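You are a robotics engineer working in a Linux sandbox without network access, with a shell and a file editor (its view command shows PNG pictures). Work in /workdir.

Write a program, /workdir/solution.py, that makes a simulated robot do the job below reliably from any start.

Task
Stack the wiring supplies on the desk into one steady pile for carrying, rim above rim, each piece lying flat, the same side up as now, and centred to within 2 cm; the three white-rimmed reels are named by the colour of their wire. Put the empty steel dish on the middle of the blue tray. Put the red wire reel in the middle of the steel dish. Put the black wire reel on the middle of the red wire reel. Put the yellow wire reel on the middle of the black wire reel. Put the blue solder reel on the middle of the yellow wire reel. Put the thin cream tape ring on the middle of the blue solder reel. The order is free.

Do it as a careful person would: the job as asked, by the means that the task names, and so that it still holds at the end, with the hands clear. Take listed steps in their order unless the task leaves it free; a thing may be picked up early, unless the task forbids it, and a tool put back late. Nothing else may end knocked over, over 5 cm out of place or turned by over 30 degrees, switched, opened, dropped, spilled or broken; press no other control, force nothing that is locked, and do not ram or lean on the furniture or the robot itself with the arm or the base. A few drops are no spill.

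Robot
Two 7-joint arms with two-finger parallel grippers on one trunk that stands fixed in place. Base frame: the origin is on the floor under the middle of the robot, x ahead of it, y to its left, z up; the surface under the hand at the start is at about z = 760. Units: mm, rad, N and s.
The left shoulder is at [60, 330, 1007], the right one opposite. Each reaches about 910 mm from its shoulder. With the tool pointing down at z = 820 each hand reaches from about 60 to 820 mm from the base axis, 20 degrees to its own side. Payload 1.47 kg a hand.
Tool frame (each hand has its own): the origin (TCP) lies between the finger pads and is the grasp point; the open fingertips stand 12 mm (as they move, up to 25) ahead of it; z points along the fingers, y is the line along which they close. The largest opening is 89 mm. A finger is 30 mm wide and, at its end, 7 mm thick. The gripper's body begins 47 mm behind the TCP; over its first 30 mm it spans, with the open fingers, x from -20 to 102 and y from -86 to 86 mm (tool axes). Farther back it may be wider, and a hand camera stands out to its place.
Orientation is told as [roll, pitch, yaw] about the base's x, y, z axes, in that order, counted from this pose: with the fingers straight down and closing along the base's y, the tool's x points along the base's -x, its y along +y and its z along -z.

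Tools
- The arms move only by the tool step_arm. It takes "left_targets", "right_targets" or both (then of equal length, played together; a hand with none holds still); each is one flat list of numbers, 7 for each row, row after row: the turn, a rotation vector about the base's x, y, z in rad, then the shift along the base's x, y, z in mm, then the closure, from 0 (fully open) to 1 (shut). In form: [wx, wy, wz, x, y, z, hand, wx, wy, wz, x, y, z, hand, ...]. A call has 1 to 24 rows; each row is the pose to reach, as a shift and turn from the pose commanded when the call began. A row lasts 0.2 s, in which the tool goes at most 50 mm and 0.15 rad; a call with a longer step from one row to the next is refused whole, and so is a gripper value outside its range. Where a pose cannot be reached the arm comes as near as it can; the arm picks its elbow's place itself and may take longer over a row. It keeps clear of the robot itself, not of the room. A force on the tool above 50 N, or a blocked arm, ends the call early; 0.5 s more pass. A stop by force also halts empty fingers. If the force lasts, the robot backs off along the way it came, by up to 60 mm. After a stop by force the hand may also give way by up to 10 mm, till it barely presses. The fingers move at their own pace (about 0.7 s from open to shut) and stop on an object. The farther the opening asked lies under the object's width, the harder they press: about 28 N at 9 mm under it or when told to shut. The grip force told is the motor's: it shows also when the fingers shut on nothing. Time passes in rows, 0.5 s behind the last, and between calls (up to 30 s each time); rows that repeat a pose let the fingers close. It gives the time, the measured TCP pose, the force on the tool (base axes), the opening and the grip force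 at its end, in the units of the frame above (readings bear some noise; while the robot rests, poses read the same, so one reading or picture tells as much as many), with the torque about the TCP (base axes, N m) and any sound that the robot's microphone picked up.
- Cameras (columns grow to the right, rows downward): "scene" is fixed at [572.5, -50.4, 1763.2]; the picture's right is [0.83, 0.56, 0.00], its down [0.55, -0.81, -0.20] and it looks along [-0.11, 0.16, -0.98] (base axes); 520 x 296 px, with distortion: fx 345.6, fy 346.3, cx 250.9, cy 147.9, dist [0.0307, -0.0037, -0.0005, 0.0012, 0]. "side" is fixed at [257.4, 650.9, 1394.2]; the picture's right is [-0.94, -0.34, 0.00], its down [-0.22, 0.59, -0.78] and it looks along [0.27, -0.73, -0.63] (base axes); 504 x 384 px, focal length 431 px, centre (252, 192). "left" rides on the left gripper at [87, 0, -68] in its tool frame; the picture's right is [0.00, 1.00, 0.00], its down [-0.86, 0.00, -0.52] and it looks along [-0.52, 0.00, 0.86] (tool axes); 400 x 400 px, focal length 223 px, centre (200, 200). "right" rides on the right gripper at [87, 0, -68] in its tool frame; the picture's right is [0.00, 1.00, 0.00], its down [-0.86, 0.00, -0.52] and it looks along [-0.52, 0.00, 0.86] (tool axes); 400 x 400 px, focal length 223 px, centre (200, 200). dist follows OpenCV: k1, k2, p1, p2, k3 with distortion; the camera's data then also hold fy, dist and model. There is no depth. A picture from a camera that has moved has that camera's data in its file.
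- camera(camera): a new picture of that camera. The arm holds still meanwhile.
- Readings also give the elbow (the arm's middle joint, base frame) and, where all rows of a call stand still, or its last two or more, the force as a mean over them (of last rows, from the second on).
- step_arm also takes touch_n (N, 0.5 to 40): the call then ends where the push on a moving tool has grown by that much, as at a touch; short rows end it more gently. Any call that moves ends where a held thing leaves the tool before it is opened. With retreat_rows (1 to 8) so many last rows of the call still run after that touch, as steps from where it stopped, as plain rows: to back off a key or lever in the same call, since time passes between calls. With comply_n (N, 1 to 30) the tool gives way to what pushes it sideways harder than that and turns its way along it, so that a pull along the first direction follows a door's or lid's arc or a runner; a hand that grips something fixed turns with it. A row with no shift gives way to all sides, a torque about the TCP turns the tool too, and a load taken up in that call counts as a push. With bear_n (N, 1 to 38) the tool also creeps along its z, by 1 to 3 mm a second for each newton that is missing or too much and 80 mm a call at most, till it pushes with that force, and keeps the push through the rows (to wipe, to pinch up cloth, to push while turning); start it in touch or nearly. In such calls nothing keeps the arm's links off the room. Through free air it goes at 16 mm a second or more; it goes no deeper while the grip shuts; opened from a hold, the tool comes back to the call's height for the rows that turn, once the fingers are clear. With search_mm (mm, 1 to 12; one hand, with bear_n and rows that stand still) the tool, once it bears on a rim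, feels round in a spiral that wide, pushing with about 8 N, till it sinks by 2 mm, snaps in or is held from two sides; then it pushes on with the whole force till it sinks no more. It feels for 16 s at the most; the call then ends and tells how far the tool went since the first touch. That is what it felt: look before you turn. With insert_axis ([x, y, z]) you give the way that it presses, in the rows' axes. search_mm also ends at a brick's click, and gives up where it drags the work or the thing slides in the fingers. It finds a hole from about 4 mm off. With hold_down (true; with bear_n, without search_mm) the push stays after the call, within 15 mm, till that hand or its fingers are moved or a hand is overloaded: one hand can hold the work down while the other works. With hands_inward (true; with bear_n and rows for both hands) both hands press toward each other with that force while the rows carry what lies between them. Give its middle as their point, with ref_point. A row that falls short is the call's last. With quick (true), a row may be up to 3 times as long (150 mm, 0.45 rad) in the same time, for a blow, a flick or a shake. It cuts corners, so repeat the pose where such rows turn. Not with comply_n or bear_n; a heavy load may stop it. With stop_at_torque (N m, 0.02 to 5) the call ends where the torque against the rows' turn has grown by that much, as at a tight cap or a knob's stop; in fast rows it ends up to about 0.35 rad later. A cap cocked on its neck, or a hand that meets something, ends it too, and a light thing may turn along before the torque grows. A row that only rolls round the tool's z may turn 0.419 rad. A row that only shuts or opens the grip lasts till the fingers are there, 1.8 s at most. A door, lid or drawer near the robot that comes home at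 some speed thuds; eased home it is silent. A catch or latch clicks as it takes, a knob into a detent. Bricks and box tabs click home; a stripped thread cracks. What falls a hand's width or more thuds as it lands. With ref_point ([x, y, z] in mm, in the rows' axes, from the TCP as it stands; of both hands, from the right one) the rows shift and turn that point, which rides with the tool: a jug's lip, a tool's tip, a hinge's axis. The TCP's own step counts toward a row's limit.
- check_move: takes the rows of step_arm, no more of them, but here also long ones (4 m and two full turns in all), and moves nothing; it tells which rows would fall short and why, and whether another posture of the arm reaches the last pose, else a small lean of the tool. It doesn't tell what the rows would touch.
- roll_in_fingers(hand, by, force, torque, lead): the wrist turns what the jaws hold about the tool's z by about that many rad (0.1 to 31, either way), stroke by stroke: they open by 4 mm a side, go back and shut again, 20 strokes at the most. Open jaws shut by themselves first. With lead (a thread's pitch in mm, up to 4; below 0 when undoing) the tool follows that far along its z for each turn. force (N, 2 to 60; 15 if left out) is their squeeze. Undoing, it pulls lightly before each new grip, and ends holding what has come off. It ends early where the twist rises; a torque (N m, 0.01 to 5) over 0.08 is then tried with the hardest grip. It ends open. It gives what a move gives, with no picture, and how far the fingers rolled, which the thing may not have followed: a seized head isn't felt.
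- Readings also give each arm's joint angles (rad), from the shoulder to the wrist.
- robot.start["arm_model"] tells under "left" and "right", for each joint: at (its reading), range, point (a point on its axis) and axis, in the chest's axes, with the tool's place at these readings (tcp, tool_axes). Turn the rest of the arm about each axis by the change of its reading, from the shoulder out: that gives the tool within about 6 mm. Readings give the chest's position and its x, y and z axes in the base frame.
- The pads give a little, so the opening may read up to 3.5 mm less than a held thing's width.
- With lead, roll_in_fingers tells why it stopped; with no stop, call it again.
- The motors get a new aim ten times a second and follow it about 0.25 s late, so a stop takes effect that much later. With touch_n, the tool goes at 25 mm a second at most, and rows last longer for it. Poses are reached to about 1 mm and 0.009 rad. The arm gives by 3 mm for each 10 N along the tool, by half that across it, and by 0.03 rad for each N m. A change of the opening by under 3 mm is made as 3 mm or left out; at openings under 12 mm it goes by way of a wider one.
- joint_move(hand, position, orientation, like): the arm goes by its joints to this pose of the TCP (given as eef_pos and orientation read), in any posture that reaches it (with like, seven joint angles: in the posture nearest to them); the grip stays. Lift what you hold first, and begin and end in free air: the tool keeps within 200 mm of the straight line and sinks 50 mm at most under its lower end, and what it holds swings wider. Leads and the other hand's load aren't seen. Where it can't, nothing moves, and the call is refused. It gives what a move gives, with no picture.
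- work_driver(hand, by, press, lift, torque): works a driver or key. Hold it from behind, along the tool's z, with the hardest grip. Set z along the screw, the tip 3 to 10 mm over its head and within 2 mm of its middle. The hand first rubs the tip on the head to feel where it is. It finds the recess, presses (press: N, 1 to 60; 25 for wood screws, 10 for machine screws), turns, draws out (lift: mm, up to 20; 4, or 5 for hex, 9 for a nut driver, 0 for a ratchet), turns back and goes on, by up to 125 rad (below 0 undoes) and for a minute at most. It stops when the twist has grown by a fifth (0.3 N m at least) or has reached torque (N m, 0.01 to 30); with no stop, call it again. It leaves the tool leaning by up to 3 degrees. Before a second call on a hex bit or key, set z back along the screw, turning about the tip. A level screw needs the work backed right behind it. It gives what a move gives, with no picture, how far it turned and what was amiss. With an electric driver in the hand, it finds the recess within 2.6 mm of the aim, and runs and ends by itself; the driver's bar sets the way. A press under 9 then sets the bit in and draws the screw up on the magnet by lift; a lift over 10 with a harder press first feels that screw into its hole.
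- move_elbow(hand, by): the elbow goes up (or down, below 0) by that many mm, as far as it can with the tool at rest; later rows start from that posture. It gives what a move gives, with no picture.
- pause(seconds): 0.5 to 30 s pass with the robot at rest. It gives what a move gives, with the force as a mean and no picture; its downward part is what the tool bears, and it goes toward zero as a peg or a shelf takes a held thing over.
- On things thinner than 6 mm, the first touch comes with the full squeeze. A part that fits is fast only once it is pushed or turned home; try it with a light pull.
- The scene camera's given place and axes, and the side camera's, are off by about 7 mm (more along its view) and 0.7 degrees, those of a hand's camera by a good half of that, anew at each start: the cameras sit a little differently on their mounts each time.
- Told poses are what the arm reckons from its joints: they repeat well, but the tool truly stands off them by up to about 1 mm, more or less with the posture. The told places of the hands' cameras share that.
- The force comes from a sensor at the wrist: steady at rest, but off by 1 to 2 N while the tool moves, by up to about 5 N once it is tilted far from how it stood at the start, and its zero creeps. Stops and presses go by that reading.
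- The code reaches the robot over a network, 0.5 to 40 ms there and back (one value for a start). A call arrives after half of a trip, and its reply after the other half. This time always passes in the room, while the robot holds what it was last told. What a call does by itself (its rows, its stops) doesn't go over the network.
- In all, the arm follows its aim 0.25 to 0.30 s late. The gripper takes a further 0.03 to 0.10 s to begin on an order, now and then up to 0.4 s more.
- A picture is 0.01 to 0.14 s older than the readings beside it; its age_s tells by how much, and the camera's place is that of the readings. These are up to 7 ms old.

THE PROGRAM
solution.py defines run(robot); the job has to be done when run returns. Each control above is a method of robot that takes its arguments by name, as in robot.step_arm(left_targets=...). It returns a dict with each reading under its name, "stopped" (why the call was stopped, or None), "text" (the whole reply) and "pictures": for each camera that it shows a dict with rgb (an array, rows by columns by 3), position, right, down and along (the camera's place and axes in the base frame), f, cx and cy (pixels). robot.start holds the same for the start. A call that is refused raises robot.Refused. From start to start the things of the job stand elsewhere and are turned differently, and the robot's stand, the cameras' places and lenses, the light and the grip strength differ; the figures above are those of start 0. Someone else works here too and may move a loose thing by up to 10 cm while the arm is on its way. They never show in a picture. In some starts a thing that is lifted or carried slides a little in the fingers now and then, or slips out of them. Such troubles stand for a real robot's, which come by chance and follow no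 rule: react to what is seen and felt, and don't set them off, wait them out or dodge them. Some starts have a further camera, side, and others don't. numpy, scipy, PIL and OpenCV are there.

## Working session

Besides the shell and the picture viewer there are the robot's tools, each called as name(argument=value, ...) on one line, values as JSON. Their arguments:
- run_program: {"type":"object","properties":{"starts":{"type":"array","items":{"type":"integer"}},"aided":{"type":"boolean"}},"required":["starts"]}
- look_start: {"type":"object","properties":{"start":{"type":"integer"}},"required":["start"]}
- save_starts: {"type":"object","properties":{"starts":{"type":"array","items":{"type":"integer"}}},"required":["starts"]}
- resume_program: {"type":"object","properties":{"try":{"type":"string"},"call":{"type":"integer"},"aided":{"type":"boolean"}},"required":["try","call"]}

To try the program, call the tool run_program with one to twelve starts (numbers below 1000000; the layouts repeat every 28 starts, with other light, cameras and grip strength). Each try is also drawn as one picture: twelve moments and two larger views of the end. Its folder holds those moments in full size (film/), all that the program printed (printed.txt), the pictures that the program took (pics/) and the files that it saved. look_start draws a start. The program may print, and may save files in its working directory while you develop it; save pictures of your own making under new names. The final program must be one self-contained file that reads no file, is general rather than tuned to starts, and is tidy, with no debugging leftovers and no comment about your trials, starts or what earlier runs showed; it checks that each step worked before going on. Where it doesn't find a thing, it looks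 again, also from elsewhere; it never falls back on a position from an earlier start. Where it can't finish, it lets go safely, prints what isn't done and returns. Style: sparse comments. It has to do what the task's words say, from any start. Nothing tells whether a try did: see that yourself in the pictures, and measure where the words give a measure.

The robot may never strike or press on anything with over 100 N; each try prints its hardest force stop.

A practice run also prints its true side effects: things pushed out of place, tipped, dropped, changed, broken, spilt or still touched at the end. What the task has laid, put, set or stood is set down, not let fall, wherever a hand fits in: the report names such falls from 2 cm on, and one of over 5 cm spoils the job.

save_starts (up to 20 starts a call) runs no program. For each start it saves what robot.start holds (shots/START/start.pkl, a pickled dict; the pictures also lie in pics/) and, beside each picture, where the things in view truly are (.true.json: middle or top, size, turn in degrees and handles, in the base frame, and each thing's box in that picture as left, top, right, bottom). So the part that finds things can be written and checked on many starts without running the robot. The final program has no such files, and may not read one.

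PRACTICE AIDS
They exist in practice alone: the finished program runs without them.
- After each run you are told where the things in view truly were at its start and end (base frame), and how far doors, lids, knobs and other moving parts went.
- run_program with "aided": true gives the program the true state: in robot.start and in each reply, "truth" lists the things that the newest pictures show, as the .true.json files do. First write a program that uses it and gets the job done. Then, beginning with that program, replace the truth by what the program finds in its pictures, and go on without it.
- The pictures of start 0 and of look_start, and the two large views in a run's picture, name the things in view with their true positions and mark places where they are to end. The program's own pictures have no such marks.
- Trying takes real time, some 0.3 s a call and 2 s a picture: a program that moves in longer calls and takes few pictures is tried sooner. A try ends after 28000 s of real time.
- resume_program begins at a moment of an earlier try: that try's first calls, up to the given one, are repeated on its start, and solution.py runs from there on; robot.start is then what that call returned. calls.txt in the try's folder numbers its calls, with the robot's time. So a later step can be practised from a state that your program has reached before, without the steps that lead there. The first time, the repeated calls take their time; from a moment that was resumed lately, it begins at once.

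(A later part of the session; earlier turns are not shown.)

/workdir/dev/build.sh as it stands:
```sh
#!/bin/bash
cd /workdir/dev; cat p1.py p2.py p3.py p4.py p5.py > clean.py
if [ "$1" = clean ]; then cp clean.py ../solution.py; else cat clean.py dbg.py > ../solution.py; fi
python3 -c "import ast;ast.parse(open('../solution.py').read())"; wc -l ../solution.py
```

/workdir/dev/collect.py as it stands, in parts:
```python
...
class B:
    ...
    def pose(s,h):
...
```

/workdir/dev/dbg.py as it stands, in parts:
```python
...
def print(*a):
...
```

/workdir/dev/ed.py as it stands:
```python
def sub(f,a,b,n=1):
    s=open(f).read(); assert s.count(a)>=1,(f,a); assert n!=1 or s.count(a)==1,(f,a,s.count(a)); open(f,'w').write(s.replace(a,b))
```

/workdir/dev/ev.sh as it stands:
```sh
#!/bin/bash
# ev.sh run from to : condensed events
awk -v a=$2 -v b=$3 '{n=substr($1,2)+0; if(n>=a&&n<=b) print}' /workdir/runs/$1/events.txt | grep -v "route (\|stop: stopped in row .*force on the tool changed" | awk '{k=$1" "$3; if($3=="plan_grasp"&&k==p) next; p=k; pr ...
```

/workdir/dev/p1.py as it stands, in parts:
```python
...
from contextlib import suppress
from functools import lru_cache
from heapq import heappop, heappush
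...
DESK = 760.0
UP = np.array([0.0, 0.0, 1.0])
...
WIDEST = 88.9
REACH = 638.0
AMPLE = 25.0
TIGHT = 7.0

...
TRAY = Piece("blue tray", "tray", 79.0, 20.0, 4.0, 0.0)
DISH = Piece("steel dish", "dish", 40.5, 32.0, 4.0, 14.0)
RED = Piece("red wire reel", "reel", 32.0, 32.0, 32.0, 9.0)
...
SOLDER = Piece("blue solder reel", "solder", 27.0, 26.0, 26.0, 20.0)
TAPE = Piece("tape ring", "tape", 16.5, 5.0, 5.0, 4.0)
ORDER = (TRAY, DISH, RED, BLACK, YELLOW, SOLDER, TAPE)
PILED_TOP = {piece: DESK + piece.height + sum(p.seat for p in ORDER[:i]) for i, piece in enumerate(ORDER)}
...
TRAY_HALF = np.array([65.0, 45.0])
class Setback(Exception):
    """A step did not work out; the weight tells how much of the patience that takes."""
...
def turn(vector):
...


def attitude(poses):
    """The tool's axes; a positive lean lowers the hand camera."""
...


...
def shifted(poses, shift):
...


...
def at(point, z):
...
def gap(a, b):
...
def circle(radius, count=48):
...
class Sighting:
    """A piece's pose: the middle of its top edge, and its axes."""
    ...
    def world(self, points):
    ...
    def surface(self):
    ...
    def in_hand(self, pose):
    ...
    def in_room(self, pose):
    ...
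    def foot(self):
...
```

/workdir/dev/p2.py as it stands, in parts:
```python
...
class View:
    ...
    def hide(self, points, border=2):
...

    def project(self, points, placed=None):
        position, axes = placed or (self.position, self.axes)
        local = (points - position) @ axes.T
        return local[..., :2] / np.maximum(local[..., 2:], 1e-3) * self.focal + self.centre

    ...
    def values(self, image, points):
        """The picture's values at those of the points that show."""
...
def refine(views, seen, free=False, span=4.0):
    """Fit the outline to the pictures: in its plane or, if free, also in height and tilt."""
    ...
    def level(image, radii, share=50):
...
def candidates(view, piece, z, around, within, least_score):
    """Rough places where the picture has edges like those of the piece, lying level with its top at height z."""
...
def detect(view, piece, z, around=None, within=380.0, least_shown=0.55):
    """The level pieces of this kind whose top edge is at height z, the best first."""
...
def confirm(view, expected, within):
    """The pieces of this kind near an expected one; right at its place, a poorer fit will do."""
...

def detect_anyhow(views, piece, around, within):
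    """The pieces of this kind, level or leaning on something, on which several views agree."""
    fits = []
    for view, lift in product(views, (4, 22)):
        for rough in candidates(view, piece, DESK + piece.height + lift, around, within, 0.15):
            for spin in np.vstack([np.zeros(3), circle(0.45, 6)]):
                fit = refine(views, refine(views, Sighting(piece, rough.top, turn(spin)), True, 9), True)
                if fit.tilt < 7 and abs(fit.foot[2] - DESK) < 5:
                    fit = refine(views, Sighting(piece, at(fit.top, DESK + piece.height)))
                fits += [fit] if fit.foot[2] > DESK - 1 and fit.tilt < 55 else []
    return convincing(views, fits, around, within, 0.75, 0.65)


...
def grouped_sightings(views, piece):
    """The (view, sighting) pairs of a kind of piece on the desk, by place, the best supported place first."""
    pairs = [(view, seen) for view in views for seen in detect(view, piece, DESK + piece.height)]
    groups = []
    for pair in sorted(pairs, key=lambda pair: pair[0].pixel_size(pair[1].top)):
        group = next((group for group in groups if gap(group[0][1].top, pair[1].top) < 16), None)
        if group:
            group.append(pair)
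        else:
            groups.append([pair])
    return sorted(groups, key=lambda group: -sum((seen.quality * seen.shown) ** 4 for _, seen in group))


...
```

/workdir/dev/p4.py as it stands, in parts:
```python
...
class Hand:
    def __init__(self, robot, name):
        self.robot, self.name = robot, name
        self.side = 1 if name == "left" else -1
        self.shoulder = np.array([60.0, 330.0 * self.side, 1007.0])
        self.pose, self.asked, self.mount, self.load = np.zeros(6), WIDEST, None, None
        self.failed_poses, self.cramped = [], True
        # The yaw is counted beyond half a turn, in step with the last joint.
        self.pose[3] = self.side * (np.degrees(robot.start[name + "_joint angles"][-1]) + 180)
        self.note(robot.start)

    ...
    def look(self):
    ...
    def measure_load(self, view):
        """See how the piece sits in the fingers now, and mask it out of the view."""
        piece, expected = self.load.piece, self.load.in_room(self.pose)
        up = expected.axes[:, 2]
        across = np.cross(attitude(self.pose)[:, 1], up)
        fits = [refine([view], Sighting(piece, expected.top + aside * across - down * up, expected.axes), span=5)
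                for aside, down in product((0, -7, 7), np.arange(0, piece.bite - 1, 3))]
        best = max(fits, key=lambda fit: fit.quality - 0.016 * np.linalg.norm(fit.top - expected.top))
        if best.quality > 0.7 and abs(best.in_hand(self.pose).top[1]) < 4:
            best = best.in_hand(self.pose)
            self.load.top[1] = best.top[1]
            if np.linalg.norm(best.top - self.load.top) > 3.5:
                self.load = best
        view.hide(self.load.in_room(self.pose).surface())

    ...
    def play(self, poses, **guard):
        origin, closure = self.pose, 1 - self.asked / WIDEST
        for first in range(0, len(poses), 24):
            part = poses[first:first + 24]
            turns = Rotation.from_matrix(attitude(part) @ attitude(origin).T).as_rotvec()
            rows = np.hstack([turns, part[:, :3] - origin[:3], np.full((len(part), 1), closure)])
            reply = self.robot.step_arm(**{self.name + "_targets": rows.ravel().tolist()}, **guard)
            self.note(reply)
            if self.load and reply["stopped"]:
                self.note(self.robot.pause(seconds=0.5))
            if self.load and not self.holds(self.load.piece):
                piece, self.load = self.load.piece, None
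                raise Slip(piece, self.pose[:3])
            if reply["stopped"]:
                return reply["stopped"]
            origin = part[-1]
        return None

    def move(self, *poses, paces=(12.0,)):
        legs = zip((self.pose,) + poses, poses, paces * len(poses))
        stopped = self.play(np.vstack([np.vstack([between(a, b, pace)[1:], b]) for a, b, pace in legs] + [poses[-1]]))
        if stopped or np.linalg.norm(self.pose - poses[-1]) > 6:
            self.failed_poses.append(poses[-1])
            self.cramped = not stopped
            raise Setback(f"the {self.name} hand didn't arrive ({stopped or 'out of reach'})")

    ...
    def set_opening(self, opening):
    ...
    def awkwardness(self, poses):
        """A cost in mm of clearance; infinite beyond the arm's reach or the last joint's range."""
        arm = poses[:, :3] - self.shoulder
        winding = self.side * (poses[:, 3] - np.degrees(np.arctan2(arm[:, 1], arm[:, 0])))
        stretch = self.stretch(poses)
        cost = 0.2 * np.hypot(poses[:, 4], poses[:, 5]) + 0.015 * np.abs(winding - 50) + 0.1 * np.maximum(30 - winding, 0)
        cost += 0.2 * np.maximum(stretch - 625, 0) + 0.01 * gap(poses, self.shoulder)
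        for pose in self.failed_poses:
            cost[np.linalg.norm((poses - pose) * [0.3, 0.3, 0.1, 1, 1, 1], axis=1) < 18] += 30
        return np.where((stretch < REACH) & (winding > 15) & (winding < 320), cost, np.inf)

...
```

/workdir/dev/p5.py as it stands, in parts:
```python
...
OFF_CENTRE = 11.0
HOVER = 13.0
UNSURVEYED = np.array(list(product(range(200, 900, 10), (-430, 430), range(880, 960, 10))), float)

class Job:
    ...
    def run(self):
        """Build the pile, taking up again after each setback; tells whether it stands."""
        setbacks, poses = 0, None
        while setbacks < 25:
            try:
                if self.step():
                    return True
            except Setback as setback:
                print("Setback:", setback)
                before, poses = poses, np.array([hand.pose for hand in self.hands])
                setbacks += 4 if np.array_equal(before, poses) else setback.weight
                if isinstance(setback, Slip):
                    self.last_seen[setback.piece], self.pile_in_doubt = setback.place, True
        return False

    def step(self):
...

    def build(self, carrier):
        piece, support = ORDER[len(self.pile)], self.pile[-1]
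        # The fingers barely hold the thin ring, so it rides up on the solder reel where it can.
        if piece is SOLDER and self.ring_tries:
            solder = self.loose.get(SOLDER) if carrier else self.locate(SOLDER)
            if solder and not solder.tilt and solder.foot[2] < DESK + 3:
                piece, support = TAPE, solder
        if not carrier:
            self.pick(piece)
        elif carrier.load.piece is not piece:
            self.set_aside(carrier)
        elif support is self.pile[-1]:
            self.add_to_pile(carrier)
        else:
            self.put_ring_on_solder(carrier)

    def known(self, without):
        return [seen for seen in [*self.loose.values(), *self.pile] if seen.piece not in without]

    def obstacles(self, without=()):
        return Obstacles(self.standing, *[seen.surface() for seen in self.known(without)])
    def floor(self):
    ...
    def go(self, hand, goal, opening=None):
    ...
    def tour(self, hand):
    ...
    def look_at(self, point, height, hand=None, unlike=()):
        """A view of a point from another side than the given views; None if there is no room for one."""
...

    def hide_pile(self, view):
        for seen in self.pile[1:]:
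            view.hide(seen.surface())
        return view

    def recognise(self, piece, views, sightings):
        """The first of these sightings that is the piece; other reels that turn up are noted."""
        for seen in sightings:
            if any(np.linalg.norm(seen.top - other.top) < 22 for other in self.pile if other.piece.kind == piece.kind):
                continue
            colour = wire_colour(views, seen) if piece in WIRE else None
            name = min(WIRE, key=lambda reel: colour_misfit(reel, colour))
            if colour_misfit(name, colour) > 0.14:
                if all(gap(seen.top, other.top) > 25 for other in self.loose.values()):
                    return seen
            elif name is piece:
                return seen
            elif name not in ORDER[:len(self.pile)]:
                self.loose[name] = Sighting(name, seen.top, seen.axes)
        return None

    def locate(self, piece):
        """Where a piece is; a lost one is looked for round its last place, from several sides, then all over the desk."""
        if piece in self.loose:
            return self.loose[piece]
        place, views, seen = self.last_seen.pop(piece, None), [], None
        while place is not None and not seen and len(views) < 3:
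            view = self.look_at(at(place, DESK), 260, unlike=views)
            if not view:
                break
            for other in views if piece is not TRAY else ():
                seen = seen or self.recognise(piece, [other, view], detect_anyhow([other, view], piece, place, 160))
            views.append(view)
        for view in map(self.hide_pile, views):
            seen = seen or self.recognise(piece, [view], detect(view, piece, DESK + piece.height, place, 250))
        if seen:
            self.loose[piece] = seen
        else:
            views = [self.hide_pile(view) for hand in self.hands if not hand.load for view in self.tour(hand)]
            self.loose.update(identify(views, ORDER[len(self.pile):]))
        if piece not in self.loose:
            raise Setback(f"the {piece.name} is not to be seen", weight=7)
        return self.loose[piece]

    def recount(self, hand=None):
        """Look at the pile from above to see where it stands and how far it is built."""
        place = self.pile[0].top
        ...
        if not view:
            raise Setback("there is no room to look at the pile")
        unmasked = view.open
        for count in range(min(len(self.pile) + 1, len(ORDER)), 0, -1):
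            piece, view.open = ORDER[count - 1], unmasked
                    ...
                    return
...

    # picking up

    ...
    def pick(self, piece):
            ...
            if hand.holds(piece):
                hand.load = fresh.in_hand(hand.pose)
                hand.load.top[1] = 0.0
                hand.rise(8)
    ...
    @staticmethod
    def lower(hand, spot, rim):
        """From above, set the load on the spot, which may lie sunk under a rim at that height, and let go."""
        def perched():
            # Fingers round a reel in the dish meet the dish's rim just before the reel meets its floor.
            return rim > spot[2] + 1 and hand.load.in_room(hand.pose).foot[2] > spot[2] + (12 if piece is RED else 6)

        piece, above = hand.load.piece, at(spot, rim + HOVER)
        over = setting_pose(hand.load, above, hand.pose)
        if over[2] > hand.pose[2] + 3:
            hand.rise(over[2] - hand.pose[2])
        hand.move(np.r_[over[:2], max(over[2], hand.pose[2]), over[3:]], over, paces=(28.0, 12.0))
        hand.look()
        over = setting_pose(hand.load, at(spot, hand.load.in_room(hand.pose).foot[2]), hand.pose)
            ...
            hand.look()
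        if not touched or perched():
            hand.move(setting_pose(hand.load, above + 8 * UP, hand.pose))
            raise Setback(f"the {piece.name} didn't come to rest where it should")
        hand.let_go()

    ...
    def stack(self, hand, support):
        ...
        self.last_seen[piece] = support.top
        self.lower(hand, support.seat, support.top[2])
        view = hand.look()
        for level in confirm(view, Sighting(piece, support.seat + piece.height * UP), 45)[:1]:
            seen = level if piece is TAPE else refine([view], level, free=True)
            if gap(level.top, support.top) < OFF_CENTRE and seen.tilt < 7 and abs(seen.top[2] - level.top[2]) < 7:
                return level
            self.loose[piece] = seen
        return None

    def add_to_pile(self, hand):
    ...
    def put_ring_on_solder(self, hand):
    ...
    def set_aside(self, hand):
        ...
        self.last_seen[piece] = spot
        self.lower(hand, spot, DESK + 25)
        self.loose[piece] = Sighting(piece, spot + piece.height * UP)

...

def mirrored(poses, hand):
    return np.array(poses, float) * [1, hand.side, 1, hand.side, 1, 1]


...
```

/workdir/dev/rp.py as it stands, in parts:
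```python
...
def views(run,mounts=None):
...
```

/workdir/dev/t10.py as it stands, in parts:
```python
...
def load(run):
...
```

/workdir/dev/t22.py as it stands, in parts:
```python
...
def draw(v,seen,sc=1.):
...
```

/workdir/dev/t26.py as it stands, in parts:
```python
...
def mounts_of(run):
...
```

```bash
cd /workdir/dev; cat > t30.py <<'E'
from t26 import *
from t22 import draw
run='016_start83'
M,loose=mounts_of(run); V=views(run,M); ims=[]
for i in [i for i in V if 100<=i<=124 and V[i].tag in('stack','look_at','approach')]:
    v=V[i]; s=Sighting(DISH,[434,-69,796]); l=refine([v],s); 
    fs=[refine([v],refine([v],Sighting(DISH,l.top,turn(sp)),True,6),True) for sp in np.vstack([np.zeros(3),circle(.2,4)])]
    print(i,v.tag,l.top,round(l.quality,2),[(f.top,round(f.tilt),round(f.quality,2)) for f in (fs[0],max(fs,key=lambda f:f.quality))]); ims.append(draw(v,[l]))
cv2.imwrite('o.png',np.hstack(ims)[:,:,::-1])
# free fits of level pieces in recount views, for the spread of the tilt
for run in runs:
    M,loose=mounts_of(run); V=views(run,M); o=[]
    for i,v in V.items():
        if v.tag=='stack':
            for p in (DISH,):
                for l in detect(v,p,PILED_TOP[p],v.pose[:3],15)[:1]:
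                    f=refine([v],l,True); o.append('%d %s q%.2f t%.1f dz%.1f'%(i,p.kind,l.quality,f.tilt,f.top[2]-l.top[2]))
    print(run[-2:],*o[:1],end=' | ')
E
timeout 570 python3 t30.py
```

```text
100 stack [438.2 -67.7 796. ] 0.33 [(array([430.3, -67.3, 803.8]), 12, np.float64(0.97)), (array([430.3, -67.3, 803.8]), 12, np.float64(0.97))]
104 look_at [432.2 -68.5 796. ] 0.9 [(array([431.6, -68.1, 804.7]), 13, np.float64(1.0)), (array([431.6, -68.1, 804.7]), 13, np.float64(1.0))]
114 approach [431.2 -69.4 796. ] 0.61 [(array([431.7, -68.9, 803. ]), 10, np.float64(1.0)), (array([431.7, -68.9, 803. ]), 10, np.float64(1.0))]
122 look_at [432.3 -68.1 796. ] 0.92 [(array([431.6, -67.4, 804.6]), 12, np.float64(1.0)), (array([431.6, -67.4, 804.6]), 12, np.float64(1.0))]
69 77 dish q0.99 t0.4 dz1.3 | 72 80 dish q1.00 t0.6 dz0.4 | 81 78 dish q0.94 t0.3 dz0.4 | 58 78 dish q0.90 t0.5 dz2.5 | 59 79 dish q0.99 t0.1 dz0.6 | 60 79 dish q0.92 t0.6 dz1.1 | 62 79 dish q1.00 t0.7 dz1.4 | 64 79 dish q1.00 t0.3 dz0.5 | 65 79 dish q1.00 t0.5 dz1.5 | 66 74 dish q0.93 t0.2 dz0.2 | 70 81 dish q1.00 t0.2 dz1.6 | 71 78 dish q1.00 t0.5 dz0.4 | 75 74 dish q1.00 t0.7 dz1.1 | 78 78 dish q0.94 t0.9 dz0.7 | 79 79 dish q0.97 t0.3 dz1.1 | 80 74 dish q1.00 t0.4 dz1.6 | 82 79 dish q1.00 t0.1 dz0.4 | 83 189 dish q0.76 t2.9 dz1.2 | 
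```

View /workdir/dev/o.png

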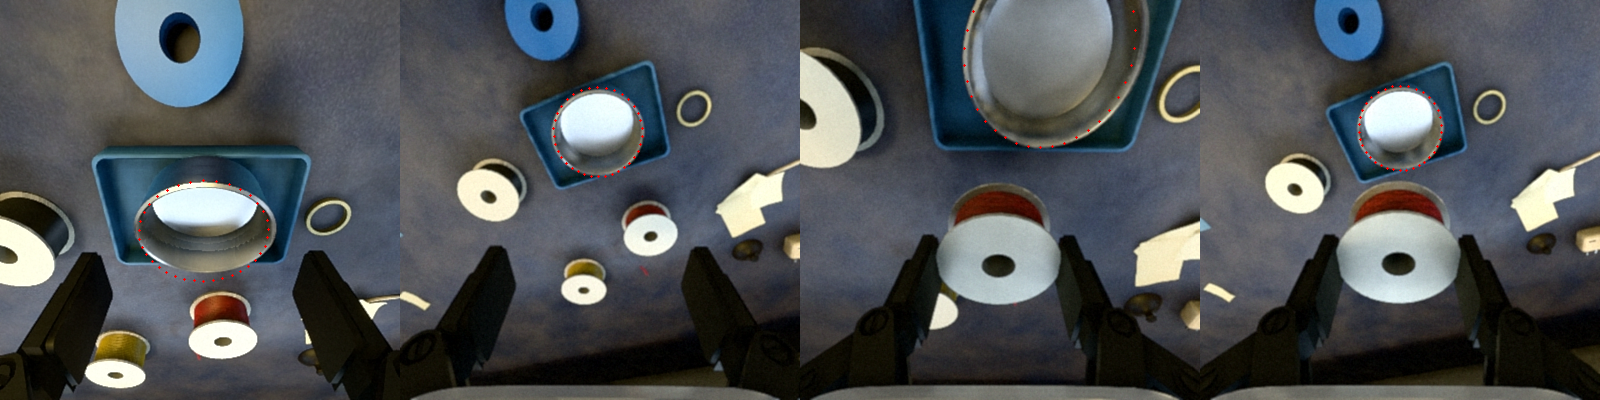

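```bash
cd /workdir/dev; mkdir -p bak2; cp p?.py bak2/; cat > e7.py <<'E'
from ed import sub
# --- finding
sub('p2.py' if 'def detect_anyhow' in open('p2.py').read() else 'p1.py','''def detect_anyhow(views, piece, around, within):
    """The pieces of this kind, level or leaning on something, on which several views agree."""
    fits = []
    for view, lift in product(views, (4, 22)):
        for rough in candidates(view, piece, DESK + piece.height + lift, around, within, 0.15):
            for spin in np.vstack([np.zeros(3), circle(0.45, 6)]):
                fit = refine(views, refine(views, Sighting(piece, rough.top, turn(spin)), True, 9), True)
                if fit.tilt < 7 and abs(fit.foot[2] - DESK) < 5:
                    fit = refine(views, Sighting(piece, at(fit.top, DESK + piece.height)))
''','''def as_it_lies(view, level):
    """A level sighting, or the piece as it shows itself if it is clearly tilted or raised."""
    seen = level if level.piece in (TRAY, TAPE) else refine([view], level, free=True)
    askew = seen.tilt > 7 or abs(seen.top[2] - level.top[2]) > 7
    return seen if askew and seen.quality > level.quality else level


def detect_anyhow(views, piece, around, within, supports):
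    """The pieces of this kind, level or leaning on something, on which several views agree."""
    fits = []
    for view, z in product(views, {DESK + 4, max(DESK + 26, *[other.seat[2] for other in supports]), DESK + 26}):
        for rough in candidates(view, piece, z + piece.height, around, within, 0.15):
            for spin in np.vstack([np.zeros(3), circle(0.45, 6)]):
                fit = refine(views, refine(views, Sighting(piece, rough.top, turn(spin)), True, 9), True)
                seat = max([DESK] + [other.seat[2] for other in supports if gap(other.top, fit.top) < min(other.piece.radius, 45)])
                if fit.tilt < 7 and abs(fit.foot[2] - seat) < 6:
                    fit = refine(views, Sighting(piece, at(fit.top, seat + piece.height)))
''')
sub('p2.py','''    pairs = [(view, seen) for view in views for seen in detect(view, piece, DESK + piece.height)]
''','''    def support(group):
        return sum((seen.quality * seen.shown) ** 4 for _, seen in group)

    pairs = [(view, seen) for view in views for seen in detect(view, piece, DESK + piece.height)]
''')
sub('p2.py','''    return sorted(groups, key=lambda group: -sum((seen.quality * seen.shown) ** 4 for _, seen in group))''',
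'''    return sorted((group for group in groups if support(group) > 0.6), key=support, reverse=True)''')
E
python3 e7.py; grep -n "def measure_load" p?.py; cat > t31.py <<'E'
from t26 import *
for run in runs+['012_start39','012_start29','012_start5']:
    M,loose=mounts_of(run); V=views(run,M); o=[]
    ev=[l for l in open(f'/workdir/runs/{run}/events.txt') if '] recount' in l]
    for l in ev:
        i=int(l[1:].split()[0])-1; n,tray,top=ast.literal_eval(l.split('recount ')[1].rsplit(' cpu',1)[0])
        if i not in V or n in (1,7): continue
        p=ORDER[n-1]
        for s in detect(V[i],p,PILED_TOP[p],top,15)[:1]:
            f=refine([V[i]],s,True); o.append('%d %s q%.2f>%.2f t%.1f dz%.1f %s'%(i,p.kind,s.quality,f.quality,f.tilt,f.top[2]-s.top[2],'ASKEW' if as_it_lies(V[i],s) is not s else ''))
    if o: print(run[-2:],*o,sep=' | ')
E
timeout 500 python3 t31.py
```

```text
p4.py:25:    def measure_load(self, view):
81 | 112 reel q1.00>1.00 t1.9 dz1.9 
71 | 94 dish q1.00>1.00 t0.2 dz1.2 
78 | 157 reel q1.00>1.00 t2.9 dz4.5 
79 | 93 dish q1.00>1.00 t0.8 dz2.0  | 152 reel q1.00>1.00 t1.1 dz2.9 
83 | 104 dish q0.83>1.00 t12.4 dz8.7 ASKEW | 122 dish q0.99>1.00 t12.4 dz8.7 ASKEW | 133 dish q0.99>1.00 t12.4 dz8.5 ASKEW | 144 dish q0.99>1.00 t11.9 dz8.9 ASKEW | 155 dish q1.00>1.00 t11.9 dz8.5  | 166 dish q0.96>1.00 t12.3 dz9.1 ASKEW | 177 dish q0.97>1.00 t11.8 dz8.3 ASKEW
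39 | 129 reel q1.00>1.00 t15.3 dz8.5  | 184 reel q1.00>1.00 t2.4 dz6.4  | 224 reel q1.00>1.00 t2.4 dz5.7 
```

```bash
cd /workdir/dev; cat > e8.py <<'E'
from ed import sub
sub('p2.py','''def as_it_lies(view, level):
    """A level sighting, or the piece as it shows itself if it is clearly tilted or raised."""
    seen = level if level.piece in (TRAY, TAPE) else refine([view], level, free=True)
    askew = seen.tilt > 7 or abs(seen.top[2] - level.top[2]) > 7
    return seen if askew and seen.quality > level.quality else level

''','''def as_it_lies(views, level):
    """A level sighting, or the piece's fitted pose if that is clearly tilted or raised."""
    if level.piece is TAPE:
        return level
    seen = refine(views, refine(views, level, True, 6), True)
    askew = seen.tilt > 7 or abs(seen.top[2] - level.top[2]) > 7
    return seen if askew and seen.quality > refine(views, level).quality else level


def read_pile(view, around, pieces):
    """The tray and the highest of these pieces that lies piled on it, as seen from above; or None."""
    for count, piece in reversed(list(enumerate(pieces, 1))):
        for top in detect(view, piece, PILED_TOP[piece], around, 150, 0.4 if piece is TRAY else 0.55):
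            rest = view.without([Sighting(lower, at(top.top, PILED_TOP[lower])) for lower in pieces[1:count]])
            for tray in detect(rest, TRAY, PILED_TOP[TRAY], top.top, 36, 0.3):
                return tray, top
    return None

''')
sub('p2.py','''    for view, z in product(views, {DESK + 4, max(DESK + 26, *[other.seat[2] for other in supports]), DESK + 26}):
''','''    seats = [other.seat[2] for other in supports if gap(other.top, around) < within]
    for view, z in product(views, {DESK + 4, DESK + 24, max([z for z in seats if z > DESK + 36], default=DESK + 4)}):
''')
sub('p2.py','''                seat = max([DESK] + [other.seat[2] for other in supports if gap(other.top, fit.top) < min(other.piece.radius, 45)])
''','''                under = [other for other in supports if gap(other.top, fit.top) < min(other.piece.radius, TRAY_HALF[1])]
                seat = max([other.seat[2] for other in under], default=DESK)
''')
sub('p2.py','''    def project(self, points, placed=None):''','''    def without(self, pieces):
        view = copy(self)
        view.open = self.open.copy()
        for seen in pieces:
            view.hide(seen.surface())
        return view

    def project(self, points, placed=None):''') if 'def project' in open('p2.py').read() else None
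sub('p1.py','from functools import','from copy import copy\nfrom functools import')

sub('p4.py','''        """See how the piece sits in the fingers now, and mask it out of the view."""
        piece, expected = self.load.piece, self.load.in_room(self.pose)
        up = expected.axes[:, 2]
        across = np.cross(attitude(self.pose)[:, 1], up)
        fits = [refine([view], Sighting(piece, expected.top + aside * across - down * up, expected.axes), span=5)
                for aside, down in product((0, -7, 7), np.arange(0, piece.bite - 1, 3))]
        best = max(fits, key=lambda fit: fit.quality - 0.016 * np.linalg.norm(fit.top - expected.top))
        if best.quality > 0.7 and abs(best.in_hand(self.pose).top[1]) < 4:
            best = best.in_hand(self.pose)
            self.load.top[1] = best.top[1]
            if np.linalg.norm(best.top - self.load.top) > 3.5:
                self.load = best
''','''        """See how far the piece has slid down in the fingers, and mask it out of the view."""
        def merit(fit):
            shift = (fit.top - expected.top) @ expected.axes
            return fit.quality - 0.05 * np.hypot(*shift[:2]) + 0.008 * shift[2]

        piece, expected = self.load.piece, self.load.in_room(self.pose)
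        best = max((refine([view], Sighting(piece, expected.world(-down * UP), expected.axes), span=5)
                    for down in np.arange(0, piece.bite - 1, 1.5)), key=merit)
        if merit(best) > 0.6:
            down = (expected.top - best.top) @ expected.axes[:, 2]
            self.load.top = self.load.world(-down * UP) if down > 2 else self.load.top
            self.load.top[1] = np.clip(best.in_hand(self.pose).top[1], -2, 2)
''')
sub('p4.py','''            self.cramped = not stopped
            raise Setback(f"the {self.name} hand didn't arrive ({stopped or 'out of reach'})")''',
'''            self.cramped = True
            raise Setback(f"the {self.name} hand didn't arrive ({stopped or 'out of reach'})", weight=9 if stopped else 1)''')
sub('p4.py','''        return np.where((stretch < REACH) & (winding > 15) & (winding < 320), cost, np.inf)''',
'''        return np.where((stretch < REACH) & (winding > 15) & (winding < 320) & (np.abs(poses[:, 1]) < SURVEYED), cost, np.inf)''')
sub('p4.py','''infinite beyond the arm's reach or the last joint's range.''','''infinite beyond the arm's reach, the last joint's range or the surveyed desk.''')
sub('p4.py','''        self.failed_poses, self.cramped = [], True
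''','''        self.failed_poses, self.cramped, self.fumbled = [], True, False
''')
sub('p4.py','''        piece, self.load = self.load.piece, None
        self.set_opening(2 * piece.radius + 14)''','''        piece, self.load = self.load.piece, None
        self.set_opening(2 * piece.radius + 14)''')
sub('p1.py','REACH = 638.0\n','REACH = 638.0\nSURVEYED = 430\n')

sub('p5.py','''UNSURVEYED = np.array(list(product(range(200, 900, 10), (-430, 430), range(880, 960, 10))), float)''',
'''# Fences that keep the hands from what stands beside the surveyed part of the desk.
FENCES = np.array([*product(range(200, 900, 10), (-SURVEYED, SURVEYED), range(880, 960, 10)),
                   *product(range(420, 900, 10), (-SURVEYED - 40, SURVEYED + 40), range(960, 1050, 10))], float)''')
s=open('p5.py').read().replace('UNSURVEYED','FENCES'); open('p5.py','w').write(s)
sub('p5.py','''        while setbacks < 25:
            try:
                if self.step():
                    return True
''','''        for _ in range(80):
            try:
                if setbacks >= 25 or self.step():
                    return setbacks < 25
''')
sub('p5.py','''        if not carrier:
            self.pick(piece)
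        elif carrier.load.piece is not piece:
''','''        if not carrier and support.piece is SOLDER and lies_on(self.locate(piece), support) and support is not self.pile[-1]:
            del self.loose[TAPE]
            self.ring_tries = 0
        elif not carrier:
            self.pick(piece)
        elif carrier.load.piece is not piece or carrier.fumbled:
''')
sub('p5.py','''    def hide_pile(self, view):
        for seen in self.pile[1:]:
            view.hide(seen.surface())
        return view

''','')
sub('p5.py','''                if all(gap(seen.top, other.top) > 25 for other in self.loose.values()):
''','''                if all(gap(seen.top, other.top) > 25 or seen.foot[2] > other.seat[2] - 8 for other in self.loose.values()):
''')
sub('p5.py','''                seen = seen or self.recognise(piece, [other, view], detect_anyhow([other, view], piece, place, 160))
            views.append(view)
        for view in map(self.hide_pile, views):
''','''                pair = [other, view]
                seen = seen or self.recognise(piece, pair, detect_anyhow(pair, piece, place, 160, self.known()))
            views.append(view)
        for view in [view.without(self.known([TRAY])) for view in views]:
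''')
sub('p5.py','''[self.hide_pile(view) for hand in self.hands if not hand.load for view in self.tour(hand)]''','''[view.without(self.pile[1:]) for hand in self.hands if not hand.load for view in self.tour(hand)]''')
sub('p5.py','def known(self, without):','def known(self, without=()):')
s=open('p5.py').read()
a=s.index('        unmasked = view.open\n'); b=s.index('    # picking up')
s=s[:a]+'''        found = read_pile(view, place, ORDER[:len(self.pile) + 1])
        if not found:
            self.last_seen.update({seen.piece: place for seen in self.pile})
            self.pile = []
            raise Setback("the tray is not where it was")
        tray, top = found
        lower = self.pile[1:ORDER.index(top.piece)]
        pile = [tray] + [Sighting(seen.piece, seen.top + tray.top - place) for seen in lower]
        if top.piece not in (TRAY, TAPE):
            second = self.look_at(top.top, 170, hand, unlike=[view])
            top = as_it_lies([view, second] if second else [view], top)
        if top.piece is not TRAY:
            self.loose[top.piece] = top
            pile += [top] if lies_on(top, pile[-1]) else []
        self.last_seen.update({seen.piece: place for seen in self.pile[len(pile):]})
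        self.loose = {piece: seen for piece, seen in self.loose.items() if piece not in ORDER[:len(pile)]}
        self.pile, self.pile_in_doubt = pile, False

'''+s[b:]
open('p5.py','w').write(s)
sub('p5.py','''                hand.load = fresh.in_hand(hand.pose)
''','''                hand.load, hand.fumbled = fresh.in_hand(hand.pose), False
''')
sub('p5.py','''    def lower(hand, spot, rim):
        """From above, set the load on the spot, which may lie sunk under a rim at that height, and let go."""
        def perched():
            # Fingers round a reel in the dish meet the dish's rim just before the reel meets its floor.
            return rim > spot[2] + 1 and hand.load.in_room(hand.pose).foot[2] > spot[2] + (12 if piece is RED else 6)
''','''    def lower(hand, spot, rim, slack):
        """From above a rim's height, set the load on the spot, and let go if it touches within the slack of it."""
        def perched():
            return hand.load.in_room(hand.pose).foot[2] > spot[2] + slack
''')
sub('p5.py','''        if not touched or perched():
            hand.move(''','''        if not touched or perched():
            hand.fumbled = True
            hand.failed_poses.append(hand.pose)
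            hand.move(''')
sub('p5.py','''        self.lower(hand, support.seat, support.top[2])
        view = hand.look()
        for level in confirm(view, Sighting(piece, support.seat + piece.height * UP), 45)[:1]:
            seen = level if piece is TAPE else refine([view], level, free=True)
            if gap(level.top, support.top) < OFF_CENTRE and seen.tilt < 7 and abs(seen.top[2] - level.top[2]) < 7:
                return level
            self.loose[piece] = seen
''','''        # Fingers round a reel in the dish meet the dish's rim just before the reel meets its floor.
        self.lower(hand, support.seat, support.top[2], {DISH: 9, RED: 12}.get(piece, np.inf))
        view = hand.look()
        for level in confirm(view, Sighting(piece, support.seat + piece.height * UP), 45)[:1]:
            seen = as_it_lies([view], level)
            if lies_on(seen, support):
                return seen
            self.loose[piece] = seen
''')
sub('p5.py','''        self.lower(hand, spot, DESK + 25)''','''        self.lower(hand, spot, DESK + 25, slack=25)''')
sub('p5.py','''            return seen
        hand.failed_poses.append(hand.pose)
        return None
''','''            return support if support.piece is TRAY and gap(seen.top, support.top) < 6 else seen
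        hand.failed_poses.append(hand.pose)
        return None
''')
sub('p5.py','''def mirrored(poses, hand):''','''def lies_on(seen, support):
    return not seen.tilt and abs(seen.foot[2] - support.seat[2]) < 2 and gap(seen.top, support.top) < OFF_CENTRE


def mirrored(poses, hand):''')
E
python3 e8.py; grep -n "def without\|def project" p1.py p2.py
```

```text
p2.py:37:    def without(self, pieces):
p2.py:44:    def project(self, points, placed=None):
```

```bash
cd /workdir/dev; cat > e9.py <<'E'
from ed import sub
s=open('p5.py').read()
a=s.index('    def build(self, carrier):'); b=s.index('    def known(')
s=s[:a]+'''    def build(self, carrier):
        piece = due = ORDER[len(self.pile)]
        # The fingers barely hold the thin ring, so it rides up on the solder reel where it can.
        if due is SOLDER and self.ring_tries:
            solder = self.loose.get(SOLDER) if carrier else self.locate(SOLDER)
            if not carrier and lies_on(self.locate(TAPE), solder):
                del self.loose[TAPE]
                self.ring_tries = 0
            elif solder and not solder.tilt and solder.foot[2] < DESK + 3:
                piece = TAPE
        if not carrier:
            self.pick(piece)
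        elif carrier.load.piece is not piece or carrier.fumbled:
            self.set_aside(carrier)
        elif piece is due:
            self.add_to_pile(carrier)
        else:
            self.put_ring_on_solder(carrier)

'''+s[b:]
open('p5.py','w').write(s)
sub('p5.py','''                if all(gap(seen.top, other.top) > 25 or seen.foot[2] > other.seat[2] - 8 for other in self.loose.values()):
''','''                if not any(overlap(seen, other) for other in self.loose.values()):
''')
sub('p5.py','''def mirrored(poses, hand):''','''def overlap(a, b):
    return gap(a.top, b.top) < 25 and a.foot[2] < b.seat[2] - 4 and b.foot[2] < a.seat[2] - 4


def mirrored(poses, hand):''')
E
python3 e9.py; cat > t32.py <<'E'
from t26 import *
P={p.name:p for p in ORDER}
def ev(l,k): return ast.literal_eval(l.split('] '+k+' ')[1].rsplit(' cpu',1)[0])
for run in runs+['012_start39','012_start29','012_start5','013_start69','013_start57']:
    M,loose=mounts_of(run); V=views(run,M); o=[]; h=Hand.__new__(Hand); h.load=None
    for l in open(f'/workdir/runs/{run}/events.txt'):
        i=int(l[1:].split()[0])-1
        if '] recognise' in l: rec=ev(l,'recognise')
        if '] pick' in l and ev(l,'pick')[1]:
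            pose=np.array(ev(l,'pick')[1][0][1]); h.load=Sighting(P[rec[0]],rec[2][0]).in_hand(shifted(pose,-8*UP)); h.load.top[1]=0; first=h.load.top.copy(); tr=[]
        if '] measure_load' in l and i in V:
            h.pose=V[i].pose; h.measure_load(V[i]); old=np.array(ev(l,'measure_load')[0]); tr.append(round(np.linalg.norm((h.load.top-first)[[0,2]])))
        if '] feel (True' in l and h.load:
            f=ev(l,'feel'); pose=shifted(f[2],f[4]); p=h.load.piece
            foot=h.load.in_room(pose).foot[2]; want=PILED_TOP[p]-p.height if p is not TAPE else 786
            e=foot-want-(6 if p is RED else 0)
            if abs(e)>1.6 or max(tr)>0: o.append('%d %s slide%s err%.1f y%.1f'%(i,p.name[:4],tr,e,h.load.top[1]))
            last=h.load
        if '] stack' in l or 'slipped' in l: h.load=None
    print(run[-2:],*o,sep=' | ',flush=True)
E
timeout 570 python3 t32.py
```

```text
69
72
81
58
59
60
62
64 | 97 red  slide[0, 4, 4] err-4.2 y-0.2
65
66
70 | 77 stee slide[7, 7, 7] err0.4 y0.7 | 135 yell slide[0, 0, 0] err4.0 y-0.5
71 | 148 yell slide[0, 0, 0] err2.4 y-0.0
75
78 | 114 blac slide[0, 18, 18] err-0.9 y-0.1
79 | 170 yell slide[0, 4, 4] err0.3 y0.2
80
82
83 | 74 stee slide[0, 0, 0] err8.0 y0.0 | 85 stee slide[0, 0, 0, 0, 0, 0, 0, 0] err7.0 y0.0 | 96 stee slide[0, 0, 0, 0, 0, 0, 0, 0, 0, 0, 0, 0, 0] err6.2 y0.0 | 118 red  slide[0, 0, 0] err8.5 y-0.4 | 129 red  slide[0, 0, 0, 0, 0, 0, 0, 0] err8.4 y-0.1 | 140 red  slide[0, 0, 0, 0, 0, 0, 0, 0, 0, 0, 0, 0, 0] err8.3 y-0.2 | 151 red  slide[0, 0, 0, 0, 0, 0, 0, 0, 0, 0, 0, 0, 0, 0, 0, 0, 0, 0] err7.9 y-0.1 | 162 red  slide[0, 0, 0, 0, 0, 0, 0, 0, 0, 0, 0, 0, 0, 0, 0, 0, 0, 0, 0, 0, 0, 0, 0] err7.8 y-0.2 | 173 red  slide[0, 0, 0, 0, 0, 0, 0, 0, 0, 0, 0, 0, 0, 0, 0, 0, 0, 0, 0, 0, 0, 0, 0, 0, 0, 0, 0, 0] err7.7 y-0.3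 | 185 red  slide[0, 0, 0, 0, 0, 0, 0, 0, 0, 0, 0, 0, 0, 0, 0, 0, 0, 0, 0, 0, 0, 0, 0, 0, 0, 0, 0, 0, 0, 0, 0, 0, 3] err-3.3 y-0.1
39 | 72 stee slide[0, 9, 9] err1.2 y-0.2
29 | 71 stee slide[0, 0, 0] err2.4 y-1.0
t5 | 126 yell slide[0, 0, 6] err0.4 y-0.2
69
57
```

```bash
cd /workdir; dev/build.sh; sed -n 99,101p runs/016_start83/calls.txt; sed -n 151,154p runs/016_start78/calls.txt
```

```text
1363 ../solution.py
99 201.7 s step_arm
100 203.7 s step_arm
101 203.7 s camera
151 293.7 s camera
152 294.9 s step_arm
153 295.9 s pause
154 301.5 s step_arm
```

resume_program(try="016_start83", call=100)

```text
start 83: the program ran to its end; ended at 513 s after 178 calls; force stops 0; side effects: none; picture: runs/017_start83/film.png
truly, at the start (base frame, mm): steel dish middle [279.0, 173.0, 776.0], turned -167.0 degrees; parts tray middle [440.0, -70.0, 770.0], turned 90.0 degrees; wire reel middle [570.0, -50.0, 776.0], turned 90.0 degrees; wire reel middle [455.0, -203.0, 776.0], turned 7.0 degrees; wire reel middle [637.0, -165.0, 776.0], turned 114.0 degrees; solder reel middle [337.0, -78.0, 773.0], turned -120.0 degrees; tape roll middle [448.0, 28.0, 762.0], turned -98.0 degrees; screen wipe middle [575.0, 100.0, 763.0], its own corners [[599.0, 84.0, 762.0], [596.0, 119.0, 762.0], [551.0, 116.0, 767.0], [555.0, 81.0, 771.0]], 100% lying open; screen wipe middle [578.0, 79.0, 762.0], its own corners [[618.0, 73.0, 760.0], [570.0, 118.0, 761.0], [540.0, 84.0, 771.0], [586.0, 39.0, 762.0]], 100% lying open; charging lead plug middle [548.0, 186.0, 763.0], turned -82.0 degrees; charging lead middle [467.0, 231.0, 762.0]; screen wipe middle [601.0, 71.0, 761.0], its own corners [[639.0, 58.0, 761.0], [628.0, 101.0, 760.0], [564.0, 84.0, 765.0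], [575.0, 41.0, 763.0]], 100% lying open; lens protector pack middle [668.0, 204.0, 807.0], turned 105.0 degrees; suction cup middle [672.0, 77.0, 770.0], turned 90.0 degrees; lens film card middle [571.0, 280.0, 761.0], turned 75.0 degrees; phone charger middle [684.0, 142.0, 770.0], turned 88.0 degrees
truly, at the end (base frame, mm): steel dish middle [435.0, -69.0, 780.0], turned 169.0 degrees; parts tray middle [435.0, -69.0, 770.0], turned 90.0 degrees; wire reel middle [435.0, -69.0, 784.0], turned 105.0 degrees; wire reel middle [434.0, -69.0, 816.0], turned 36.0 degrees; wire reel middle [434.0, -70.0, 848.0], turned 123.0 degrees; solder reel middle [434.0, -69.0, 877.0], turned -129.0 degrees; tape roll middle [434.0, -69.0, 892.0], turned -17.0 degrees; video signal meter middle [490.0, 520.0, 992.0], turned 85.0 degrees; channel dial middle [515.0, 536.0, 985.0], turned to 0.0 degrees (shut 0.0, open 180.0); charging lead middle [467.0, 231.0, 762.0]; microfibre cloth middle [397.0, -468.0, 761.0], its own corners [[498.0, -548.0, 761.0], [479.0, -372.0, 761.0], [302.0, -390.0, 761.0], [321.0, -566.0, 761.0]], 100% lying open; screen protector sleeve middle [556.0, 325.0, 763.0], turned 85.0 degrees; charging lead plug middle [548.0, 186.0, 763.0], turned -82.0 degrees; lens film card middle [571.0, 280.0, 761.0], turned 75.0 degrees; screen protector sleeve middle [577.0, 328.0, 765.0], turned 84.0 degrees
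truly, parts that move: channel dial turns from 0 (shut) to 180 (open) degrees: 0 at the start, 0 to 0 on the way, 0 at the end; flight stack case lid turns from 0 (shut) to 170 (open) degrees: -0 at the start, -0 to -0 on the way, -0 at the end; first drone motor bell turns from 0 (shut) to 360 (open) degrees: -0 at the start, -0 to -0 on the way, -0 at the end; second drone motor bell turns from 0 (shut) to 360 (open) degrees: 0 at the start, 0 to 0 on the way, 0 at the end
[178 t513] The pile is complete.
calls 178 pics 58 cpu 35 wall 237
```

run_program(starts=[78])

```text
start 78: the program ran to its end; ended at 388 s after 213 calls; force stops 0; side effects: none; picture: runs/018_start78/film.png
truly, at the start (base frame, mm): steel dish middle [388.0, 195.0, 776.0], turned 31.0 degrees; parts tray middle [429.0, -42.0, 770.0], turned 106.0 degrees; wire reel middle [547.0, 43.0, 776.0], turned 111.0 degrees; wire reel middle [419.0, -180.0, 776.0], turned 142.0 degrees; wire reel middle [628.0, -101.0, 776.0], turned -5.0 degrees; solder reel middle [286.0, -15.0, 773.0], turned -153.0 degrees; tape roll middle [458.0, 104.0, 762.0], turned -141.0 degrees; charging lead middle [467.0, 281.0, 762.0]; charging lead plug middle [548.0, 236.0, 763.0], turned -82.0 degrees; screen wipe middle [575.0, 150.0, 763.0], its own corners [[599.0, 133.0, 762.0], [596.0, 169.0, 762.0], [551.0, 166.0, 767.0], [555.0, 131.0, 771.0]], 100% lying open; screen wipe middle [578.0, 128.0, 762.0], its own corners [[618.0, 123.0, 760.0], [570.0, 168.0, 761.0], [540.0, 134.0, 771.0], [586.0, 89.0, 762.0]], 100% lying open; lens protector pack middle [668.0, 254.0, 807.0], turned 105.0 degrees; lens film card middle [571.0, 329.0, 761.0], turned 75.0 degrees; screen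 wipe middle [601.0, 121.0, 761.0], its own corners [[639.0, 108.0, 761.0], [628.0, 150.0, 760.0], [564.0, 133.0, 765.0], [575.0, 91.0, 763.0]], 100% lying open; screen protector sleeve middle [556.0, 374.0, 763.0], turned 85.0 degrees; microfibre cloth middle [397.0, -418.0, 761.0], its own corners [[498.0, -498.0, 761.0], [479.0, -322.0, 761.0], [302.0, -340.0, 761.0], [321.0, -516.0, 761.0]], 100% lying open
truly, at the end (base frame, mm): steel dish middle [428.0, -44.0, 780.0], turned 0.0 degrees; parts tray middle [429.0, -42.0, 770.0], turned 106.0 degrees; wire reel middle [428.0, -45.0, 784.0], turned 91.0 degrees; wire reel middle [428.0, -44.0, 816.0], turned -178.0 degrees; wire reel middle [429.0, -44.0, 848.0], turned -10.0 degrees; solder reel middle [430.0, -44.0, 877.0], turned -163.0 degrees; tape roll middle [429.0, -43.0, 892.0], turned 179.0 degrees; microfibre cloth middle [397.0, -418.0, 761.0], its own corners [[498.0, -498.0, 761.0], [479.0, -322.0, 761.0], [302.0, -340.0, 761.0], [321.0, -516.0, 761.0]], 100% lying open; charging lead middle [467.0, 281.0, 762.0]; charging lead plug middle [548.0, 236.0, 763.0], turned -82.0 degrees; screen protector sleeve middle [556.0, 374.0, 763.0], turned 85.0 degrees; lens film card middle [571.0, 329.0, 761.0], turned 75.0 degrees; screen protector sleeve middle [577.0, 378.0, 765.0], turned 84.0 degrees
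truly, parts that move: flight stack case lid turns from 0 (shut) to 170 (open) degrees: -0 at the start, -0 to -0 on the way, -0 at the end; first drone motor bell turns from 0 (shut) to 360 (open) degrees: -0 at the start, -0 to -0 on the way, -0 at the end; second drone motor bell turns from 0 (shut) to 360 (open) degrees: 0 at the start, 0 to 0 on the way, 0 at the end
[121 t234] Setback: the yellow wire reel is not where it was
[136 t258] Setback: the yellow wire reel slipped out of the fingers
[213 t388] The pile is complete.
calls 213 pics 66 cpu 36 wall 248
```

```bash
cd /workdir; dev/ev.sh 017_start83 50 82 200; dev/ev.sh 018_start78 57 80 200;  dev/ev.sh 018_start78 134 152 200
```

```text
[57 t304] first_survey ([[0.3, -1.6, -2.5, 0.1, -0.1, 1.5], [-0, -1.7, 6.3, 0.7, 3.5, -6.4]], {'yellow wire reel': [636.2, -166.2], 'red wire reel': [569.5, -50.7], 'black wire reel': [453.8, -204], '
[62 t341] recount (1, [433.4, -69.7, 780], [433.4, -69.7, 780])
[62 t341] plan_grasp ('steel dish', 'right', [439.5, -70.2, 804.4, -9.9, -1.4, -0.1], 25)
[64 t345] recognise ('steel dish', 1, ([431.9, -68.6, 802.4], 11.4, 100, 100))
[66 t348] feel (False, 'goal', [439.3, -69.9, 804.4, -9.9, -1.4, -0.1], 'short', [-0.2, -0.1, -0])
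[68 t351] pick ('steel dish', [(81.5, [439.8, -69.7, 812.1, -9.4, -1, -0.2])])
[68 t351] plan_setting [439.7, -72.1, 799.7, -20, 10.5, 0]
[69 t351] measure_load ([7.4, -0.4, 2.4], 'tilt', 11.4)
[69 t351] plan_lookout ([35.4, -35.4, 0], 'hazard', 1)
[71 t354] measure_load ([7.4, -0, 2.4], 'tilt', 0.5)
[73 t355] measure_load ([7.4, 0.1, 2.4], 'tilt', 0.2)
[75 t360] feel (True, 'goal', [439.7, -72.3, 778.7, -20.1, 10.4, -0], 'short', [-0.1, 0.6, 22.1])
[79 t365] stack ([433.4, -69.7, 780], ('steel dish', [433.7, -70.1, 796]))
[79 t365] plan_grasp ('red wire reel', 'right', [569.5, -50.7, 802.9, -20, -0, 0], 25)
[82 t369] recognise ('red wire reel', 1, ([569.4, -51.2, 792], 0, 100, 100))
[59 t129] recount (1, [429.3, -42.1, 780], [429.3, -42.1, 780])
[59 t129] plan_grasp ('steel dish', 'left', [388.6, 194.1, 793, 30, -0, 0], 25)
[63 t142] recognise ('steel dish', 1, ([389, 195.7, 792], 0, 95.8, 100))
[65 t144] feel (False, 'goal', [389, 195.7, 793, 30, -0, 0], 'short', [0.6, 0.3, 0.4])
[67 t148] pick ('steel dish', [(80, [389.6, 195.8, 801.1, 29.9, -0.2, 0.2])])
[67 t148] plan_setting [429.8, -41.9, 797.8, 0, -0.2, 0]
[68 t148] measure_load ([0.6, 0.8, 1.8], 'tilt', 0)
[68 t148] plan_lookout ([100, 0, 20], 'hazard', 0.1)
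[71 t154] measure_load ([0.6, 1.3, 1.8], 'tilt', 0.6)
[73 t156] measure_load ([0.6, 0.7, 1.8], 'tilt', 0.6)
[75 t161] feel (True, 'goal', [429.8, -42.4, 776.8, 0.3, -0.1, -0.4], 'short', [0.1, -0.4, 21.5])
[79 t166] stack ([429.3, -42.1, 780], ('steel dish', [429.1, -42.9, 796]))
[79 t166] plan_grasp ('red wire reel', 'left', [547.6, 42.7, 802.9, 20, -0, 0], 25)
[134 t254] measure_load ([0.1, -0.1, -3.8], 'tilt', 0.1)
[134 t254] plan_lookout ([96.6, 25.9, 0], 'hazard', 0)
[135 t256]    stop: stopped in row 10 (right hand): the held thing left the tool; the commanded pose is now the measured one
[136 t258] Setback: the yellow wire reel slipped out of the fingers
[141 t267] recount (4, [428.8, -42.2, 780], [428.6, -44.4, 832])
[145 t272] recognise ('yellow wire reel', 2, ([596.9, -133.7, 792], 0, 100, 100))
[145 t272] plan_grasp ('yellow wire reel', 'right', [596.9, -133.7, 787.9, -10, -0, 0], 25)
[148 t279] recognise ('yellow wire reel', 1, ([596.6, -133.4, 792], 0, 100, 100))
[150 t282] feel (False, 'goal', [596.6, -133.4, 787.9, -10, -0, 0], 'short', [0.2, 0, -0.2])
[152 t285] pick ('yellow wire reel', [(64, [596.6, -133.2, 795.9, -9.6, 0.1, -0.3])]) cpu2.3
[152 t285] plan_setting [428.8, -44.6, 860.2, -10, 0.1, 0]
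```

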